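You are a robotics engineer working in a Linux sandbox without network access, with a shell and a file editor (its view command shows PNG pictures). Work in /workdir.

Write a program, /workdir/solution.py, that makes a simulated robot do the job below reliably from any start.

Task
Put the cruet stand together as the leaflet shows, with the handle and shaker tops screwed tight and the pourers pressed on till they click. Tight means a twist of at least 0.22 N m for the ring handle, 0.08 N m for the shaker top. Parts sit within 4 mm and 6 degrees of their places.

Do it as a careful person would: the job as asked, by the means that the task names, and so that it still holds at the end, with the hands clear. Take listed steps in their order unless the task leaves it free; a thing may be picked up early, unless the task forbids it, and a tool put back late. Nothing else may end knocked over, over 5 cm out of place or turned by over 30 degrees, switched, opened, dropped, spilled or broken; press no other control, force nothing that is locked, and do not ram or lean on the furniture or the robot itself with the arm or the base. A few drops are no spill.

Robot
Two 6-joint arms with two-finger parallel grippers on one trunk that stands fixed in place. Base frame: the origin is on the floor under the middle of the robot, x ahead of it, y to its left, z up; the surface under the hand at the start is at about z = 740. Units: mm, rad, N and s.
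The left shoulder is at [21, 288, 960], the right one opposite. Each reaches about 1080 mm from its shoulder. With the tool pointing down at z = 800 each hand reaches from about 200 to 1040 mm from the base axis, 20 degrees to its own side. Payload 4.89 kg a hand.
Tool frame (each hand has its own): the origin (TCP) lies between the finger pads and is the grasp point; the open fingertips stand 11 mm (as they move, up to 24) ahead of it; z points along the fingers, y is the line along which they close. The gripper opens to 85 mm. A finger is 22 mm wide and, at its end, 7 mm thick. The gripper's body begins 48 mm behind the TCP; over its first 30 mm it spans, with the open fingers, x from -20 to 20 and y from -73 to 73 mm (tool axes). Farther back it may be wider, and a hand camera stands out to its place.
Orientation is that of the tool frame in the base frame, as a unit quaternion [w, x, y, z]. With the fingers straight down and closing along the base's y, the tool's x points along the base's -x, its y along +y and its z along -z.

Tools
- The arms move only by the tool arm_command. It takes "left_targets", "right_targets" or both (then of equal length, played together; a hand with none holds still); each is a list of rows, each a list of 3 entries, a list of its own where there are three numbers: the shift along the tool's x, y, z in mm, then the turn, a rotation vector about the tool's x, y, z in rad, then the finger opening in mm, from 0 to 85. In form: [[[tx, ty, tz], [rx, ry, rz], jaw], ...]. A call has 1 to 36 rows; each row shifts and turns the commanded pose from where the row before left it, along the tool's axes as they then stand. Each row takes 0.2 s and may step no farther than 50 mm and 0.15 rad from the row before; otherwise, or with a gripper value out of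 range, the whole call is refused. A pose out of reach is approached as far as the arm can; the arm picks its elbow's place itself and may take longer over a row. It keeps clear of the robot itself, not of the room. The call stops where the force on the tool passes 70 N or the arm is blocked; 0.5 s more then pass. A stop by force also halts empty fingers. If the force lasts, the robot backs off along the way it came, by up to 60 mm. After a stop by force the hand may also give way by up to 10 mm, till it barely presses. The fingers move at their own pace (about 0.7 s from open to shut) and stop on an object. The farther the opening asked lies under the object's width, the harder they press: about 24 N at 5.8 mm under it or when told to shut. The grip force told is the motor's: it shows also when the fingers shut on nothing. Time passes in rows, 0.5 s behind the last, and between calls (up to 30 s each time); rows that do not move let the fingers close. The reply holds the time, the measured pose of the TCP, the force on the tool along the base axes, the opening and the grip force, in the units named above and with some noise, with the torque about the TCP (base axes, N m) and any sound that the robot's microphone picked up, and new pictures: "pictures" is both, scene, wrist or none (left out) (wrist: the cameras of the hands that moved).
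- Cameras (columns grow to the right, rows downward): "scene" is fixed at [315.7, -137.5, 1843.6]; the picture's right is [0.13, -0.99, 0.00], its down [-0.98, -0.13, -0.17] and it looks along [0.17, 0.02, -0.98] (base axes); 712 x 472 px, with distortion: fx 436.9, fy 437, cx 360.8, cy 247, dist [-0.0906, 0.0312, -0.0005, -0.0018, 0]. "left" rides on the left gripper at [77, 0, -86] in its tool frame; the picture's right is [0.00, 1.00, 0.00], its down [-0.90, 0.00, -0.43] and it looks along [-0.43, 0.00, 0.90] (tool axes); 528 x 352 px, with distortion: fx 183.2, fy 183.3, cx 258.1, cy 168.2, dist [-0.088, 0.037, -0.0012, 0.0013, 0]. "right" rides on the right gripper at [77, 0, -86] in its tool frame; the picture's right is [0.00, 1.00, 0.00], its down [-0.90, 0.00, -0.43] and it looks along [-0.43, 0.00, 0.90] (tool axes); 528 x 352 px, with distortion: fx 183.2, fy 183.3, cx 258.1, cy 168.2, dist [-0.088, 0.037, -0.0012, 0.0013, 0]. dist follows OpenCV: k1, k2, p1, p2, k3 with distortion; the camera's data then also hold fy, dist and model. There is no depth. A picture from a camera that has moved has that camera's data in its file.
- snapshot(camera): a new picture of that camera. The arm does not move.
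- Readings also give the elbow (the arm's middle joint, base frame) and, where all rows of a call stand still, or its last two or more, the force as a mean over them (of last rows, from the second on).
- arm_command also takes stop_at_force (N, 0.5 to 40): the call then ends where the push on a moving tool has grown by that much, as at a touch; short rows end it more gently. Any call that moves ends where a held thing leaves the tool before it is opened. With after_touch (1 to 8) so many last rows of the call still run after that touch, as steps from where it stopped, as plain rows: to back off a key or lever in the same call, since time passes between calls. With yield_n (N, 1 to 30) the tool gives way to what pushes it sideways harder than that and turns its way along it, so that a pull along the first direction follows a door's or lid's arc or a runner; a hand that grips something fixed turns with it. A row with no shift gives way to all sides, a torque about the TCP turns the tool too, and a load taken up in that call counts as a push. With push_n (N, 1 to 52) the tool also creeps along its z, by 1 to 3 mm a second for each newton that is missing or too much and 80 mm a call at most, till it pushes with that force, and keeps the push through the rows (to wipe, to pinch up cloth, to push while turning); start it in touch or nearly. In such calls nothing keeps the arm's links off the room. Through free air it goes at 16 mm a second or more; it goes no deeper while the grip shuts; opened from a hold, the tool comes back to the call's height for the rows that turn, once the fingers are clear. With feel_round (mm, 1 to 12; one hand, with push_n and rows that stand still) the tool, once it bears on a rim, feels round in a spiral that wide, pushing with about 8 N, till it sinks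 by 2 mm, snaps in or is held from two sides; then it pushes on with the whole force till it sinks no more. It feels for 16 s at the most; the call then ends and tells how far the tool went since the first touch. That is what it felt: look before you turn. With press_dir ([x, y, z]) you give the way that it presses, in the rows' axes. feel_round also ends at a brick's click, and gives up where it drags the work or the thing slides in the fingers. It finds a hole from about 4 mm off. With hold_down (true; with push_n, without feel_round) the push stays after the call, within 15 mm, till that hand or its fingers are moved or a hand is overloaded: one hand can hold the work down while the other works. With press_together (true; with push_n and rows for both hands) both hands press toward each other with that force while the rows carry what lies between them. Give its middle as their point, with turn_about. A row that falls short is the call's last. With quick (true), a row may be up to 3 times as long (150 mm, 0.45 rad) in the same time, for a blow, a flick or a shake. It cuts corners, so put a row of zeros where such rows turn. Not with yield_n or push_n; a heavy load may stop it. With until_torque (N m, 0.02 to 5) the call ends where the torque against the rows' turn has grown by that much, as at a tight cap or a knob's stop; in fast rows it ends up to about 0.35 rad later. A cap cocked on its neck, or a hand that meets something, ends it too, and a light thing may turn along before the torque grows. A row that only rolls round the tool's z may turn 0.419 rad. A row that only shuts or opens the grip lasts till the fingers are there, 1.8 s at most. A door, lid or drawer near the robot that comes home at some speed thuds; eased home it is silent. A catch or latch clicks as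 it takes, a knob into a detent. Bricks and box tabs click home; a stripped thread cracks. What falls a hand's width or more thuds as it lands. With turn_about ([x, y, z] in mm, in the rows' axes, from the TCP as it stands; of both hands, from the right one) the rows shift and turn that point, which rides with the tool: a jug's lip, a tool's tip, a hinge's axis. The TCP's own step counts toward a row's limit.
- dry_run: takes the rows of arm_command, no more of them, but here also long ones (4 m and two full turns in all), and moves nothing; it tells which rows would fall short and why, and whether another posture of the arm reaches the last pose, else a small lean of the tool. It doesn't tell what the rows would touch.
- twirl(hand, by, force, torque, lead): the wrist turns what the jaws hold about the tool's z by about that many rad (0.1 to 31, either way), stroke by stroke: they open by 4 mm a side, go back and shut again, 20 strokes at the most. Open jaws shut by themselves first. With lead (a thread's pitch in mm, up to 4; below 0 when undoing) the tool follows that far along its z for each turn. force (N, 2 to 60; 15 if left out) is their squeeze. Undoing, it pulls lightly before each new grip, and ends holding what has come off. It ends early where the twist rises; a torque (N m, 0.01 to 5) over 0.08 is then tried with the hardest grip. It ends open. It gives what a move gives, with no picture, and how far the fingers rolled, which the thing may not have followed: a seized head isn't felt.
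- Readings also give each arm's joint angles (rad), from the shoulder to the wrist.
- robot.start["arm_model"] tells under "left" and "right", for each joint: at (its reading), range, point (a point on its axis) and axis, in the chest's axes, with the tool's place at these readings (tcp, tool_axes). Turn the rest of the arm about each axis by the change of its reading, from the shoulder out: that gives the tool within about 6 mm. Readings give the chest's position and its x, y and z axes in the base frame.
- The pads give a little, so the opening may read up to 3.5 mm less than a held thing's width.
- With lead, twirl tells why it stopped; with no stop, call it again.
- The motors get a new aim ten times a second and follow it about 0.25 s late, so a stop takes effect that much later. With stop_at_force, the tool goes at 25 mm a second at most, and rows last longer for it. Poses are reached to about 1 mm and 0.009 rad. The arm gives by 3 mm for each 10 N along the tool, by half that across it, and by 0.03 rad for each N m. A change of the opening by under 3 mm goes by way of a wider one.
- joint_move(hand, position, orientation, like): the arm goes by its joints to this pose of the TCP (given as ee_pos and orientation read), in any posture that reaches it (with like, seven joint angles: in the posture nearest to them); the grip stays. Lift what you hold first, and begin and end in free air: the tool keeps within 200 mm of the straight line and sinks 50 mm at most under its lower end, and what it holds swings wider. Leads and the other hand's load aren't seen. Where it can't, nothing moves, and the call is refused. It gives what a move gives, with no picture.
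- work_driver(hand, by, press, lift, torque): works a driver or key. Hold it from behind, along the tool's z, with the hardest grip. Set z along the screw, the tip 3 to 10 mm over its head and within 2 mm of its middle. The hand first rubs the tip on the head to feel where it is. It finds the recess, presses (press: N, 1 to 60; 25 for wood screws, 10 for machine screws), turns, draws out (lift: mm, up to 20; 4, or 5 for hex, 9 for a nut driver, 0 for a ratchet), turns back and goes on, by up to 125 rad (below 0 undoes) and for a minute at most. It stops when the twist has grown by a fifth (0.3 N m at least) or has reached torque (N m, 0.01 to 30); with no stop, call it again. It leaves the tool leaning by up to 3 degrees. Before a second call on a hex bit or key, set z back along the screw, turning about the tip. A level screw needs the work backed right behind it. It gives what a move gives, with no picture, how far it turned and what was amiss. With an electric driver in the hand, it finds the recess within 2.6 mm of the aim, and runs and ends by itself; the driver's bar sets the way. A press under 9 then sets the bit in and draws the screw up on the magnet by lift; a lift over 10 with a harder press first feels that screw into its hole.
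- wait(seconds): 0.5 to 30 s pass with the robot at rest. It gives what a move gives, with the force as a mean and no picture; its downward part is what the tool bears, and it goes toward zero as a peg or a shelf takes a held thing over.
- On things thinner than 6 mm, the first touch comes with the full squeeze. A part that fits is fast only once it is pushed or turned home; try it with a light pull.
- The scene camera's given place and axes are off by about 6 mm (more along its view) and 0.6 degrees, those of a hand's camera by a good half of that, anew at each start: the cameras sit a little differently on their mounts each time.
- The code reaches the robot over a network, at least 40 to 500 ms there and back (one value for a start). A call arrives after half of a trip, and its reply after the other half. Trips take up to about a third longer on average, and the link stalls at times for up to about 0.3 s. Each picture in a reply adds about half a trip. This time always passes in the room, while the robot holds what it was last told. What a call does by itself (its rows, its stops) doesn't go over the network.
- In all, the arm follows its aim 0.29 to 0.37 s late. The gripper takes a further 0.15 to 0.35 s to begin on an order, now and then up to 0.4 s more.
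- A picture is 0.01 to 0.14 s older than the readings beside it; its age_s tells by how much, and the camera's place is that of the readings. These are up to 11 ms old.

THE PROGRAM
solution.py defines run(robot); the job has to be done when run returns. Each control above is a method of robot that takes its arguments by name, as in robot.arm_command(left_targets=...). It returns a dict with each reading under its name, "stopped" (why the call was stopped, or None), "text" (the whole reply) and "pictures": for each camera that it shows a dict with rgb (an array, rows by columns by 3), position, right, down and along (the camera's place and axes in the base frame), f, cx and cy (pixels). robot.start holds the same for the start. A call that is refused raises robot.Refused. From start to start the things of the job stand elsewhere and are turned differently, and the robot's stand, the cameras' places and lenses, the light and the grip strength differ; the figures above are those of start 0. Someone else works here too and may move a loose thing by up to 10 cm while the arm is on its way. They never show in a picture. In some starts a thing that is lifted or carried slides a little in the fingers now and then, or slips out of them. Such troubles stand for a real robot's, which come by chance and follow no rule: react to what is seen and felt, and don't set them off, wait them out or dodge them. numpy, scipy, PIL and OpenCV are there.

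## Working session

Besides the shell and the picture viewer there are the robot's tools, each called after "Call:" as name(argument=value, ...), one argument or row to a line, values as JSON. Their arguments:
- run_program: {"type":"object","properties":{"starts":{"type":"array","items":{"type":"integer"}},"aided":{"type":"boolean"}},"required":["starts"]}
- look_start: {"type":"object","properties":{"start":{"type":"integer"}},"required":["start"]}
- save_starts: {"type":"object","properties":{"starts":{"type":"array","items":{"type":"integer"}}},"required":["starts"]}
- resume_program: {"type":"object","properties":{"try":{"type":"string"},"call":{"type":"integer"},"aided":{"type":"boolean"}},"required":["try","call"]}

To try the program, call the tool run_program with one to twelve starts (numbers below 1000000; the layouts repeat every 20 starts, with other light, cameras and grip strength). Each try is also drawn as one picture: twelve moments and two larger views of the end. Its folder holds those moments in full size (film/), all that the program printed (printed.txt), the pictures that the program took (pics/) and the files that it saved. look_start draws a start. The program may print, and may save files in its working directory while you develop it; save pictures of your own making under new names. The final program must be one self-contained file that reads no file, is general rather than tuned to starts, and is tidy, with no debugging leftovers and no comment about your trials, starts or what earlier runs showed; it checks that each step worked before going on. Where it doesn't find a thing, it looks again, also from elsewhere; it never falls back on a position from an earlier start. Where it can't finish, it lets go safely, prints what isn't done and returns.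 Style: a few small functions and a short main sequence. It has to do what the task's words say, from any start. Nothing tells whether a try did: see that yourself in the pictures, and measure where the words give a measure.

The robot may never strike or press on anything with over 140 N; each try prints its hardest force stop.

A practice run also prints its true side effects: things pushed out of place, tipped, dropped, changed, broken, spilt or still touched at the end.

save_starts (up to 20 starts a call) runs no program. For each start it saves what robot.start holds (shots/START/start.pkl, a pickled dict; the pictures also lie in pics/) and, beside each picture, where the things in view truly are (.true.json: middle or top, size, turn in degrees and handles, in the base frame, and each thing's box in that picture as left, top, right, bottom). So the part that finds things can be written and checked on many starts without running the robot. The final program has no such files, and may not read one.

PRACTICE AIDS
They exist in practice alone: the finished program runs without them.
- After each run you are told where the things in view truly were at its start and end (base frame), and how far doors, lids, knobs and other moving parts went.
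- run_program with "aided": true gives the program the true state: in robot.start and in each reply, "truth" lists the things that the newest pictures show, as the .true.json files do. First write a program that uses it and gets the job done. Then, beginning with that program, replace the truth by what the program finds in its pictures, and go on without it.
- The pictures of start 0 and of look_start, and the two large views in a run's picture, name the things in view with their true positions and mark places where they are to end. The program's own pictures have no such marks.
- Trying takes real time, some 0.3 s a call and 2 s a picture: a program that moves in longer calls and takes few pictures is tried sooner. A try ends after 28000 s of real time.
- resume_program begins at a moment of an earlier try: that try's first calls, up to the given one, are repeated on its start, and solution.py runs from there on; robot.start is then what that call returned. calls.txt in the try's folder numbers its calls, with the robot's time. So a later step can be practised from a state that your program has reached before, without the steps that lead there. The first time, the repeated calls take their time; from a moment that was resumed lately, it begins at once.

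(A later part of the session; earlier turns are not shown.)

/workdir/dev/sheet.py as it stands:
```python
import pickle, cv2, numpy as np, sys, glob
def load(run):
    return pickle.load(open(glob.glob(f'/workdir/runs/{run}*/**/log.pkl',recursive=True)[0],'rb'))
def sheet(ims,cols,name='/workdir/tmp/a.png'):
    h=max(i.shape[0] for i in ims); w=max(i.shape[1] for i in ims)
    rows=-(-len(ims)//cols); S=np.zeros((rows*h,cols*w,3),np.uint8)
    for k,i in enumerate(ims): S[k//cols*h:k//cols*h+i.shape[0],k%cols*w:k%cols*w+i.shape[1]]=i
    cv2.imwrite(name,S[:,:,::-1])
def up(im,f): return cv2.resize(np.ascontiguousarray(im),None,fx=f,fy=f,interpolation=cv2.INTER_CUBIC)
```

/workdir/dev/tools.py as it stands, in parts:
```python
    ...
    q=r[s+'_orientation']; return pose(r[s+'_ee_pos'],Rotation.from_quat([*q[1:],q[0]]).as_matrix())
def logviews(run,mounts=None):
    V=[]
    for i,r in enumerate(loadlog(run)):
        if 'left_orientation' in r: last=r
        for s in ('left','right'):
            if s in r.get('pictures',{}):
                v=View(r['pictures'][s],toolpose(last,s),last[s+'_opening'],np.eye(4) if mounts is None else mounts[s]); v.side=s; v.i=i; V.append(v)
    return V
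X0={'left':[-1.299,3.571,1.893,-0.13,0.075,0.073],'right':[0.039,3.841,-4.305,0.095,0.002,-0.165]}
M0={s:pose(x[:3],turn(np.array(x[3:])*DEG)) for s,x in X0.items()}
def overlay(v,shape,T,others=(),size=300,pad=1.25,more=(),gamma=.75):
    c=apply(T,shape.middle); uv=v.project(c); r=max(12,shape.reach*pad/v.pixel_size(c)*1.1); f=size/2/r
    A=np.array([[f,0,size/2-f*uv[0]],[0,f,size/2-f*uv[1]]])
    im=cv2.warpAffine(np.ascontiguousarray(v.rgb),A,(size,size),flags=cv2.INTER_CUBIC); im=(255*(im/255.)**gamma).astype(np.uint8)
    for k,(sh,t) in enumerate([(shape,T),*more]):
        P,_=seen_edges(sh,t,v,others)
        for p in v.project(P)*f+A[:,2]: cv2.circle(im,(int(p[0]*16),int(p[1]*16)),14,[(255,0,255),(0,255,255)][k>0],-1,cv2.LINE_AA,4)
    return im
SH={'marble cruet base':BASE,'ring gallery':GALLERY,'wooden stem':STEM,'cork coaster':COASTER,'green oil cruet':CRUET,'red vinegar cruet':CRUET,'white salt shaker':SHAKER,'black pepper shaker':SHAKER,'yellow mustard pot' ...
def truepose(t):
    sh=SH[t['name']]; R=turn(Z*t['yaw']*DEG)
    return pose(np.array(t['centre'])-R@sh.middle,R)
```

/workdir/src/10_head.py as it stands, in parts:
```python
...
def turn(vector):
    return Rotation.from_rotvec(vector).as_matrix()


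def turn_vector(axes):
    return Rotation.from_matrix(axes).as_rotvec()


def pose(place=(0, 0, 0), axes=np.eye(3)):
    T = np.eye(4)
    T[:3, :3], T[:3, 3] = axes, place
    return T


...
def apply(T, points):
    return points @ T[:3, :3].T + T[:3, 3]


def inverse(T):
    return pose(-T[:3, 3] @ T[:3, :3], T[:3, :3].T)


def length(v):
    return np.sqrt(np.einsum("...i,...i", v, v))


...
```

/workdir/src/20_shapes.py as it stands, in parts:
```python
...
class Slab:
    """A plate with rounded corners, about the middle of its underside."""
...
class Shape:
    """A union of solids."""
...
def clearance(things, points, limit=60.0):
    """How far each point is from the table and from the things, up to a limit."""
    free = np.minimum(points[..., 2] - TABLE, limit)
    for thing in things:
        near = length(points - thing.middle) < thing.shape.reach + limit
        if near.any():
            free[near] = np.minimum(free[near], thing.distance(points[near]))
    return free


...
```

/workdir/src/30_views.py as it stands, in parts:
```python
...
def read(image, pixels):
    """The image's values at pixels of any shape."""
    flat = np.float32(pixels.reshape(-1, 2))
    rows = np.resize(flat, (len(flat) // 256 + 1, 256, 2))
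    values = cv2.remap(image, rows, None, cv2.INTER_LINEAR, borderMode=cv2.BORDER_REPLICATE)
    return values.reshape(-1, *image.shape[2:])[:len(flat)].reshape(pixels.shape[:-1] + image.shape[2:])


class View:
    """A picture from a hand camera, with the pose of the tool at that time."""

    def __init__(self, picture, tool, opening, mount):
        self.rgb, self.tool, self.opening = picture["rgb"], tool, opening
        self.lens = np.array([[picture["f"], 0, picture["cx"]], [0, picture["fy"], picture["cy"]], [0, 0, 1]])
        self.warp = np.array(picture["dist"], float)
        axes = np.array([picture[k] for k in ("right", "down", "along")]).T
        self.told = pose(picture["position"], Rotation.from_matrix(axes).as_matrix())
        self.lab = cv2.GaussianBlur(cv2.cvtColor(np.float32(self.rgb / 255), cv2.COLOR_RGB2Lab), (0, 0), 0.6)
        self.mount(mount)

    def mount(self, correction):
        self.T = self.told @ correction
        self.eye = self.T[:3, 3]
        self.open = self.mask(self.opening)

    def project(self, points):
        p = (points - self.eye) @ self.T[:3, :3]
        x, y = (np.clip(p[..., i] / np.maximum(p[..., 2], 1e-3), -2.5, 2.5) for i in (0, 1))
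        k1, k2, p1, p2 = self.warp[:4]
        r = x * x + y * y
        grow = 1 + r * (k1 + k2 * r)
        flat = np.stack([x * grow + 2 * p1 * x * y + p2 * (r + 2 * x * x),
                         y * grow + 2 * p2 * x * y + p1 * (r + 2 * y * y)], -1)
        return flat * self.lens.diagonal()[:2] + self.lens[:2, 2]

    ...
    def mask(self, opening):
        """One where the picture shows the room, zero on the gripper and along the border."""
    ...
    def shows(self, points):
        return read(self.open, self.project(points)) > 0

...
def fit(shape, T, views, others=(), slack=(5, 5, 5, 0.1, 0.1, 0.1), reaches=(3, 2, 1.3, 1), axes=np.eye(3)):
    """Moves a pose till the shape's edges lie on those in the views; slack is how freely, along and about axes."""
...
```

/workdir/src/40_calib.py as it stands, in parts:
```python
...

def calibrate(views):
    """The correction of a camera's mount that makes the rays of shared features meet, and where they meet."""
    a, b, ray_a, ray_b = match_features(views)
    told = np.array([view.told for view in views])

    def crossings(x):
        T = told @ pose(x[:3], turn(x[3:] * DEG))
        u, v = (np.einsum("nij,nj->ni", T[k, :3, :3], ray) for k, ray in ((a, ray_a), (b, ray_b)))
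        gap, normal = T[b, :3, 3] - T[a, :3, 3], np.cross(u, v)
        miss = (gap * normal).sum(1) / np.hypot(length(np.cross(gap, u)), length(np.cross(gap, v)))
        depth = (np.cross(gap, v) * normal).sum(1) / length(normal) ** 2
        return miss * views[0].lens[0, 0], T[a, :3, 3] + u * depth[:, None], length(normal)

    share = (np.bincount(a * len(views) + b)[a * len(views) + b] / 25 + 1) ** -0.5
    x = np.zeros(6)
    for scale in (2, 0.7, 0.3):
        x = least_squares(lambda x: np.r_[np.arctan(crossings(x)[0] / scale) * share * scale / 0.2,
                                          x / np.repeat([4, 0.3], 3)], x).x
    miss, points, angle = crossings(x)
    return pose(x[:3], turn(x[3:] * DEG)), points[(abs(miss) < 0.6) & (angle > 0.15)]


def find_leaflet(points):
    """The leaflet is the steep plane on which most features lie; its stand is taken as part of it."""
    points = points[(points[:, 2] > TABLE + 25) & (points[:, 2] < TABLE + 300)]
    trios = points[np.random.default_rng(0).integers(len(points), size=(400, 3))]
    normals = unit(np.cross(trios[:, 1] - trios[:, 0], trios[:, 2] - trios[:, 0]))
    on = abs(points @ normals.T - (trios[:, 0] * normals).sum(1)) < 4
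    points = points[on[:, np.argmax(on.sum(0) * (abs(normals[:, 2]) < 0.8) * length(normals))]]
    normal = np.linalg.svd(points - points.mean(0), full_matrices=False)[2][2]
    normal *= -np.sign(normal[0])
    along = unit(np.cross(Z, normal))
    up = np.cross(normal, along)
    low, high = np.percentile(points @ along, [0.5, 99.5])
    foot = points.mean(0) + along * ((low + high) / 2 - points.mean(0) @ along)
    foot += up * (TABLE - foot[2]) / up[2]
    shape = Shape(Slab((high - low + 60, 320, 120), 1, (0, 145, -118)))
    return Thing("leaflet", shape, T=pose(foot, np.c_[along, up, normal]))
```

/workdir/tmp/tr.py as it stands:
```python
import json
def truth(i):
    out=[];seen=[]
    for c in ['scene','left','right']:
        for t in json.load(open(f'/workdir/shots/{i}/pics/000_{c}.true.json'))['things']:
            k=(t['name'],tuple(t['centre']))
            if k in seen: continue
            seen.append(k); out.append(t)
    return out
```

View /workdir/tmp/a.png

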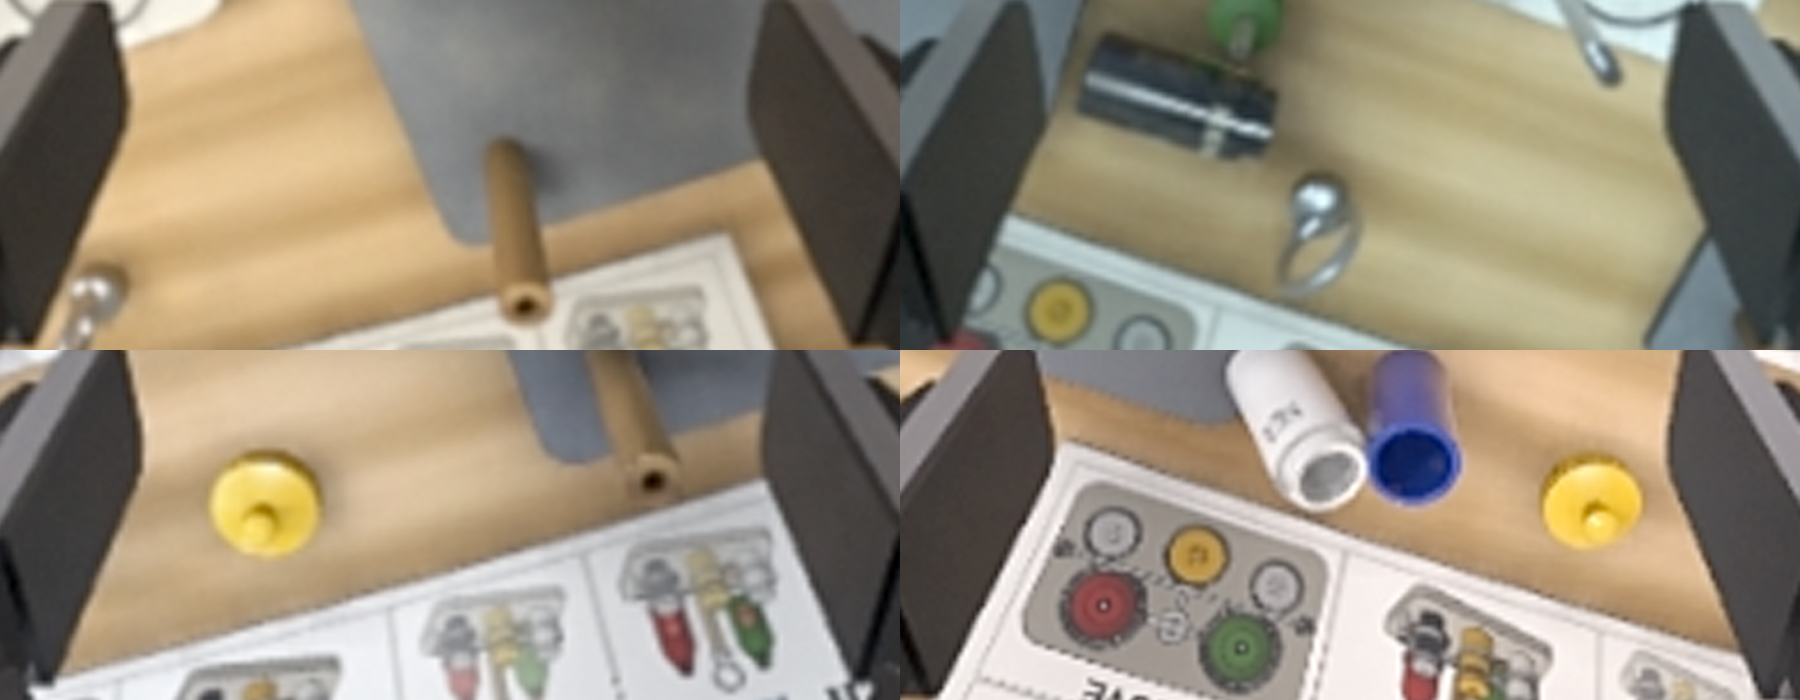

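```bash
cd /workdir; python3 - <<'E'
s=open('src/20_shapes.py').read()
s=s.replace('''    """How far each point is from the table and from the things, up to a limit."""
    free = np.minimum(points[..., 2] - TABLE, limit)
''','''    """How far each point is from the things, up to a limit."""
    free = np.full(points.shape[:-1], limit)
''')
open('src/20_shapes.py','w').write(s)
E
cat > tmp/t3.py <<'E'
exec(open('/workdir/dev/tools.py').read())
import copy
PADS=Shape(*[Slab((22,7.3,37.5),.6,(0,s*46.25,11-37.5)) for s in (-1,1)])
a=np.arctan2(.4305,.9026)
NOM=pose([77,0,-86],np.array([[0,1,0],[-np.cos(a),0,-np.sin(a)],[-np.sin(a),0,np.cos(a)]]).T)
ims=[]; S={}
for n in (0,2,3,9,14,18):
    V=logviews(f'004_start{n}')
    for s in ('left','right'):
        vs=[v for v in V if v.side==s]
        for v in vs: v.told0=v.told
        print(n,s,'rot',np.mean([turn_vector((inverse(v.tool@NOM)@v.told)[:3,:3]) for v in vs],0)/DEG,np.std([turn_vector((inverse(v.tool@NOM)@v.told)[:3,:3]) for v in vs],0)/DEG)
        mf=match_features(vs); _m=match_features; match_features=lambda v:mf
        for mode in 'abc':
            for v in vs: v.told={'a':v.told0,'b':pose(v.tool[:3,3]+v.told0[:3,:3]@NOM[:3,:3].T@NOM[:3,3],v.told0[:3,:3]),'c':v.tool@NOM}[mode]
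            M,p=calibrate(vs)
            for v in vs: v.mount(M)
            T=np.array([v.T for v in vs]); u,w=(np.einsum("nij,nj->ni", T[k, :3, :3], ray) for k, ray in ((mf[0], mf[2]), (mf[1], mf[3]))); gap=T[mf[1],:3,3]-T[mf[0],:3,3]
            miss=abs((gap*np.cross(u,w)).sum(1)/np.hypot(length(np.cross(gap,u)),length(np.cross(gap,w)))*183)
            W=[]
            for v in vs:
                w=copy.copy(v); w.T=NOM@M; w.eye=w.T[:3,3]; w.open=np.ones_like(v.open); w.open[int(w.project(np.array([11.,46,-22]))[1]):]=0; W.append(w)
            F=fit(PADS,np.eye(4),W,slack=(5,5,5,0,0,0),reaches=(3,2,1.3,1,.7,.7))
            E=[]
            for t in truth(n):
                if t['tilt'] or t['name'] in ('ring gallery',): continue
                sh=SH[t['name']]; T=truepose(t); c=apply(T,sh.middle)
                v2=sorted([v for v in vs if v.shows(c[None])[0] and length(v.eye-c)<400],key=lambda v:length(v.eye-c))[:4]
                if len(v2)>2: G=fit(sh,T,v2); E.append([*(apply(G,sh.middle)-t['centre'])[:2],G[2,3]-t['foot_top_z'][0]])
            print('   ',mode,'miss %.3f'%np.median(miss[miss<1]),'pads',F[:3,3],'obj',np.median(E,0),len(E))
            S.setdefault(mode,[]).append([np.median(miss[miss<1]),*F[:3,3],*np.median(E,0)])
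        match_features=_m
        if n<3: ims.append(overlay(W[3],PADS,F,size=900,pad=.9)[270:620])
for m in S: print(m,np.mean(S[m],0),np.std(S[m],0))
sheet(ims[:2],2)
E
python3 tmp/t3.py
```

```text
0 left rot [ 0.02  0.03 -0.01] [0.05 0.05 0.06]
    a miss 0.135 pads [-1.53 -0.46 -1.26] obj [ 0.01 -1.13 -1.74] 2
    b miss 0.137 pads [-1.73 -0.31 -1.56] obj [-0.23 -0.22 -1.26] 2
    c miss 0.140 pads [-1.14  0.02 -0.49] obj [-0.26  0.04 -2.31] 2
0 right rot [ 0.    0.02 -0.  ] [0.04 0.03 0.04]
    a miss 0.131 pads [-2.13 -0.01 -0.59] obj [ 0.32  0.77 -0.21] 10
    b miss 0.132 pads [-2.15  0.12 -0.31] obj [ 0.16  0.25 -0.6 ] 10
    c miss 0.134 pads [-1.8   0.17  0.22] obj [ 0.05  0.03 -1.38] 10
2 left rot [ 0.01  0.01 -0.02] [0.05 0.04 0.06]
    a miss 0.163 pads [-1.08 -0.06 -0.12] obj [ 0.94 -0.92 -2.  ] 6
    b miss 0.172 pads [-1.03  0.14  0.08] obj [-0.42 -0.64 -1.47] 6
    c miss 0.172 pads [-1.45  0.59 -0.05] obj [-0.02 -0.25 -1.06] 6
2 right rot [ 0.04  0.03 -0.02] [0.05 0.06 0.03]
    a miss 0.170 pads [-2.45 -0.2  -0.06] obj [ 0.12  0.35 -0.15] 6
    b miss 0.162 pads [-2.57  0.07 -0.1 ] obj [ 0.55  0.06 -0.16] 6
    c miss 0.167 pads [-2.85  0.01 -0.85] obj [ 0.75 -0.05  0.57] 6
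3 left rot [-0.03 -0.03 -0.  ] [0.03 0.05 0.02]
    a miss 0.151 pads [-1.96 -0.38 -0.92] obj [ 0.14 -1.58 -0.3 ] 7
    b miss 0.144 pads [-2.15 -0.4  -0.75] obj [ 0.41 -0.86 -0.54] 6
    c miss 0.143 pads [-1.96 -0.16 -1.  ] obj [ 0.14 -0.63 -0.35] 6
3 right rot [-0.02 -0.09 -0.03] [0.06 0.05 0.05]
    a miss 0.170 pads [-1.61  0.01 -0.84] obj [ 0.98 -0.34 -0.31] 8
    b miss 0.161 pads [-1.87  0.11 -1.2 ] obj [ 0.48 -0.35 -0.24] 8
    c miss 0.158 pads [-2.09  0.14 -0.72] obj [ 0.57  0.04 -0.22] 8
9 left rot [ 0.18  0.04 -0.09] [0.04 0.05 0.07]
    a miss 0.168 pads [-1.79  0.03 -0.53] obj [ 0.46  0.66 -1.24] 4
    b miss 0.162 pads [-1.5   0.71  0.2 ] obj [ 0.03 -0.19 -1.55] 4
    c miss 0.161 pads [-1.62  0.83  0.58] obj [ 0.5  -0.17 -1.84] 4
9 right rot [ 0.12  0.1  -0.1 ] [0.05 0.07 0.06]
    a miss 0.136 pads [-1.84 -0.05 -0.84] obj [-0.86 -0.33 -0.47] 10
    b miss 0.132 pads [-1.7   0.12 -0.42] obj [-0.11  0.1  -0.61] 10
    c miss 0.146 pads [-1.97  0.41 -0.1 ] obj [ 0.46  0.3  -0.26] 10
14 left rot [-0.06 -0.05  0.04] [0.04 0.06 0.04]
    a miss 0.144 pads [-2.18 -0.04 -0.67] obj [-0.26 -0.9  -1.06] 7
    b miss 0.143 pads [-2.27 -0.03 -0.36] obj [ 0.41 -0.1  -1.15] 7
    c miss 0.141 pads [-1.45 -0.03  0.79] obj [ 0.01  0.15 -2.25] 7
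14 right rot [-0.04 -0.05  0.04] [0.03 0.02 0.04]
    a miss 0.171 pads [-2.6   0.64 -1.  ] obj [1.38 0.46 0.34] 7
    b miss 0.176 pads [-2.59  0.17 -0.62] obj [0.77 0.32 0.11] 7
    c miss 0.179 pads [-3.   -0.26 -1.59] obj [0.71 0.18 1.36] 7
18 left rot [-0.05 -0.01 -0.02] [0.04 0.05 0.06]
    a miss 0.131 pads [-2.59  0.17 -0.71] obj [ 0.96 -1.19  0.39] 5
    b miss 0.134 pads [-2.98  0.25 -1.44] obj [ 0.71 -0.32  1.36] 5
    c miss 0.159 pads [-3.02  0.15 -1.97] obj [ 0.31 -0.36  1.98] 5
18 right rot [-0.04 -0.03 -0.03] [0.04 0.06 0.03]
    a miss 0.155 pads [-2.02  0.21 -0.59] obj [0.31 0.74 0.37] 8
    b miss 0.153 pads [-2.53  0.28 -1.07] obj [0.25 0.14 1.19] 8
    c miss 0.154 pads [-2.47  0.19 -0.55] obj [-0.01  0.1   0.02] 8
a [ 0.15 -1.98 -0.01 -0.68  0.38 -0.28 -0.53] [0.02 0.43 0.27 0.33 0.59 0.82 0.77]
b [ 0.15 -2.09  0.1  -0.63  0.25 -0.15 -0.41] [0.02 0.52 0.27 0.56 0.36 0.34 0.91]
c [ 0.15 -2.07  0.17 -0.48  0.27 -0.05 -0.48] [0.01 0.61 0.29 0.79 0.31 0.25 1.31]
```

View /workdir/tmp/a.png

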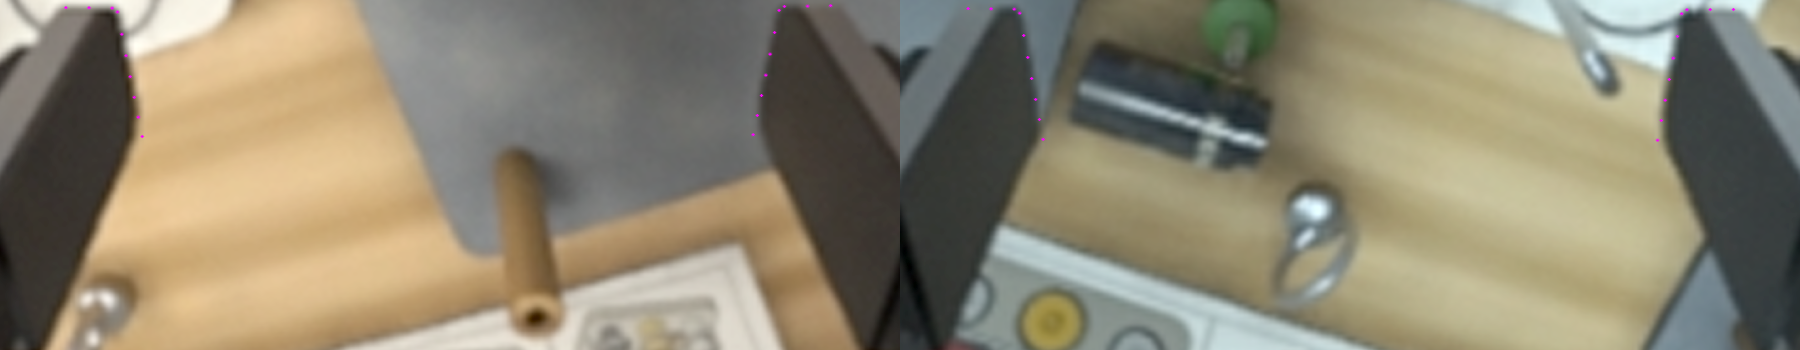

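```bash
cd /workdir; python3 - <<'E'
s=open('src/30_views.py').read()
a=s.index('    def __init__(self, picture'); b=s.index('    def project')
s=s[:a]+'''    def __init__(self, picture, tool, opening, mount):
        self.picture, self.tool, self.opening = picture, tool, opening
        self.rgb, self.warp = picture["rgb"], np.array(picture["dist"], float)
        self.lens = np.array([[picture["f"], 0, picture["cx"]], [0, picture["fy"], picture["cy"]], [0, 0, 1]])
        self.lab = cv2.GaussianBlur(cv2.cvtColor(np.float32(self.rgb / 255), cv2.COLOR_RGB2Lab), (0, 0), 0.6)
        self.T = tool @ mount
        self.eye = self.T[:3, 3]
        self.open = self.mask(opening)

    def remounted(self, mount, tool=None):
        return View(self.picture, self.tool if tool is None else tool, self.opening, mount)

'''+s[b:]
open('src/30_views.py','w').write(s)
s=open('src/40_calib.py').read()
a=s.index('def calibrate'); b=s.index('def find_leaflet')
s=s[:a]+'''PADS = Shape(*[Slab((22, 37.5, 7), 1, (0, y, -7.75), turn(X * np.pi / 2)) for y in (49.5, -42.5)])


def find_pads(views, mount):
    """Where the point between the open finger pads lies in the camera's frame."""
    views = [view.remounted(mount, np.eye(4)) for view in views]
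    for view in views:
        view.open[:] = 0
        view.open[:int(view.project(np.array([11, 46, -20]))[1])] = 1
    T = fit(PADS, np.eye(4), views, slack=(5, 5, 5, 0, 0, 0), reaches=(3, 2, 1.3, 1, 0.7, 0.7))
    return apply(inverse(mount), T[:3, 3])


def calibrate(views, told):
    """The camera mount with which the rays of shared features meet, and the points where they meet."""
    a, b, ray_a, ray_b = match_features(views)
    tools = np.array([view.tool for view in views])
    share = (np.bincount(a * len(views) + b)[a * len(views) + b] / 25 + 1) ** -0.5

    def mount(x):
        return told @ pose(x[:3], turn(x[3:] * DEG))

    def crossings(x):
        T = tools @ mount(x)
        u, v = (np.einsum("nij,nj->ni", T[k, :3, :3], ray) for k, ray in ((a, ray_a), (b, ray_b)))
        gap, normal = T[b, :3, 3] - T[a, :3, 3], np.cross(u, v)
        miss = (gap * normal).sum(1) / np.hypot(length(np.cross(gap, u)), length(np.cross(gap, v)))
        depth = (np.cross(gap, v) * normal).sum(1) / length(normal) ** 2
        return miss * views[0].lens[0, 0], T[a, :3, 3] + u * depth[:, None], length(normal)

    def errors(x, scale, pads):
        anchor = [] if pads is None else (apply(mount(x), pads) - PAD_BIAS) / 0.08
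        return np.r_[np.arctan(crossings(x)[0] / scale) * share * scale / 0.2, x / np.repeat([4, 0.3], 3), anchor]

    x = np.zeros(6)
    for scale in (2, 0.7, 0.3):
        pads = find_pads(views, mount(x)) if scale < 0.5 and USE_PADS else None
        x = least_squares(errors, x, args=(scale, pads)).x
    miss, points, angle = crossings(x)
    return mount(x), points[(abs(miss) < 0.6) & (angle > 0.15)]


'''+s[b:]
open('src/40_calib.py','w').write(s)
s=open('dev/tools.py').read()
s=s.replace("def logviews","_a=np.arctan2(.4305,.9026)\nNOM=pose([77,0,-86],np.array([[0,1,0],[-np.cos(_a),0,-np.sin(_a)],[-np.sin(_a),0,np.cos(_a)]]).T)\ndef logviews").replace("np.eye(4) if mounts","NOM if mounts").replace("M0={s:pose(","M0={s:NOM@pose(")
open('dev/tools.py','w').write(s)
E
cat > tmp/t3.py <<'E'
exec(open('/workdir/dev/tools.py').read())
S={}; PAD_BIAS=np.zeros(3)
D=[(n,s,[v for v in logviews(f'004_start{n}') if v.side==s]) for n in (0,2,3,9,14,18) for s in ('left','right')]
D=[(n,s,vs,match_features(vs)) for n,s,vs in D]
for USE_PADS in (False,True):
    S=[]
    for n,s,vs,mf in D:
        match_features=lambda v:mf
        M,p=calibrate(vs,NOM); vs=[v.remounted(M) for v in vs]
        pads=apply(M,find_pads(vs,M)); p2=apply(M,find_pads(vs[:4],M))
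        E=[]
        for t in truth(n):
            if t['tilt'] or t['name'] in ('ring gallery',): continue
            sh=SH[t['name']]; T=truepose(t); c=apply(T,sh.middle)
            v2=sorted([v for v in vs if v.shows(c[None])[0] and length(v.eye-c)<400],key=lambda v:length(v.eye-c))[:4]
            if len(v2)>2: G=fit(sh,T,v2); E.append([*(apply(G,sh.middle)-t['centre'])[:2],G[2,3]-t['foot_top_z'][0]])
        print(n,s,M[:3,3],'pads',pads,p2-pads,'obj',np.median(E,0),len(E))
        S.append([*pads,*np.median(E,0)])
    print(np.mean(S,0),np.std(S,0)); PAD_BIAS=np.mean(S,0)[:3]
E
python3 tmp/t3.py
```

```text
0 left [ 73.84  -1.68 -85.07] pads [ 3.18 -0.02 -0.53] [-0.04 -0.   -0.01] obj [-0.28  0.03 -2.35] 2
0 right [ 75.34  -0.15 -90.66] pads [2.68 0.13 0.16] [-0.2  -0.    0.02] obj [ 0.05  0.02 -1.37] 10
2 left [ 78.     1.58 -91.8 ] pads [ 0.72  0.57 -0.14] [ 0.23 -0.11  0.06] obj [-0.02 -0.25 -1.03] 6
2 right [ 69.62   4.7  -80.72] pads [ 1.64  0.05 -1.03] [0.   0.04 0.03] obj [ 0.74 -0.06  0.62] 6
3 left [ 75.65   0.64 -79.96] pads [ 0.72 -0.44 -1.14] [1.76 0.37 0.1 ] obj [ 0.13 -0.64 -0.33] 6
3 right [ 78.1   -0.57 -90.2 ] pads [ 2.1   0.15 -0.78] [-0.26  0.06 -0.01] obj [ 0.6   0.02 -0.19] 8
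9 left [ 75.87   3.59 -81.74] pads [0.78 0.91 0.42] [ 0.26 -0.11  0.07] obj [ 0.54 -0.16 -1.8 ] 4
9 right [ 78.08  -2.01 -90.  ] pads [-0.11  0.44 -0.26] [ 0.4  -0.13  0.1 ] obj [ 0.47  0.3  -0.2 ] 10
14 left [ 78.22  -0.79 -90.03] pads [ 0.71 -0.03  0.61] [ 0.53 -0.2  -0.16] obj [ 0.02  0.15 -2.23] 7
14 right [ 77.15  -0.86 -86.58] pads [ 1.44 -0.2  -1.74] [ 0.04 -0.01  0.04] obj [0.71 0.17 1.42] 7
18 left [ 77.25  -0.16 -87.1 ] pads [-1.04  0.26 -2.11] [-0.1   0.06 -0.33] obj [ 0.32 -0.35  2.02] 5
18 right [ 76.34  -2.41 -84.47] pads [-0.39  0.24 -0.84] [ 0.03 -0.   -0.01] obj [0.01 0.1  0.04] 8
[ 1.04  0.17 -0.61  0.27 -0.06 -0.45] [1.19 0.34 0.79 0.32 0.25 1.32]
0 left [ 71.73  -1.4  -85.28] pads [ 1.13  0.16 -0.67] [-0.02 -0.   -0.01] obj [ 0.81  0.01 -0.56] 2
0 right [ 73.53  -0.2  -91.65] pads [ 1.04  0.17 -0.66] [0.01 0.01 0.02] obj [ 0.85  0.09 -0.37] 10
2 left [ 78.31   1.01 -92.19] pads [ 0.95  0.22 -0.56] [ 0.25 -0.12  0.06] obj [-0.21 -0.28 -1.01] 6
2 right [ 69.04   4.74 -80.45] pads [ 1.11  0.12 -0.71] [0.03 0.04 0.02] obj [ 1.02 -0.11  0.21] 6
3 left [ 76.01   1.3  -79.42] pads [ 1.08  0.06 -0.67] [ 0.1   0.01 -0.01] obj [ 0.15 -0.44 -0.66] 6
3 right [ 76.89  -0.61 -90.22] pads [ 1.06  0.16 -0.65] [-0.23  0.05 -0.03] obj [ 0.96 -0.07  0.24] 8
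9 left [ 76.07   2.52 -82.79] pads [ 0.93  0.22 -0.48] [ 0.12 -0.05  0.  ] obj [ 0.04 -0.23 -1.68] 4
9 right [ 79.27  -2.16 -90.09] pads [ 0.91  0.26 -0.51] [ 0.35 -0.1   0.09] obj [ 0.    0.09 -0.47] 10
14 left [ 78.37  -0.37 -91.09] pads [ 0.95  0.13 -0.52] [ 0.45 -0.17 -0.11] obj [-0.    0.25 -1.51] 7
14 right [ 76.93  -0.38 -85.38] pads [ 1.05  0.13 -0.61] [0.08 0.02 0.  ] obj [1.14 0.36 1.38] 7
18 left [ 79.12  -0.19 -85.6 ] pads [ 0.72  0.34 -0.81] [-0.06  0.02 -0.25] obj [-0.37 -0.36 -0.67] 5
18 right [ 77.87  -2.47 -84.17] pads [ 0.99  0.19 -0.64] [0.02 0.   0.  ] obj [-0.21 -0.02 -1.02] 8
[ 0.99  0.18 -0.62  0.35 -0.06 -0.51] [0.11 0.07 0.09 0.53 0.23 0.8 ]
```

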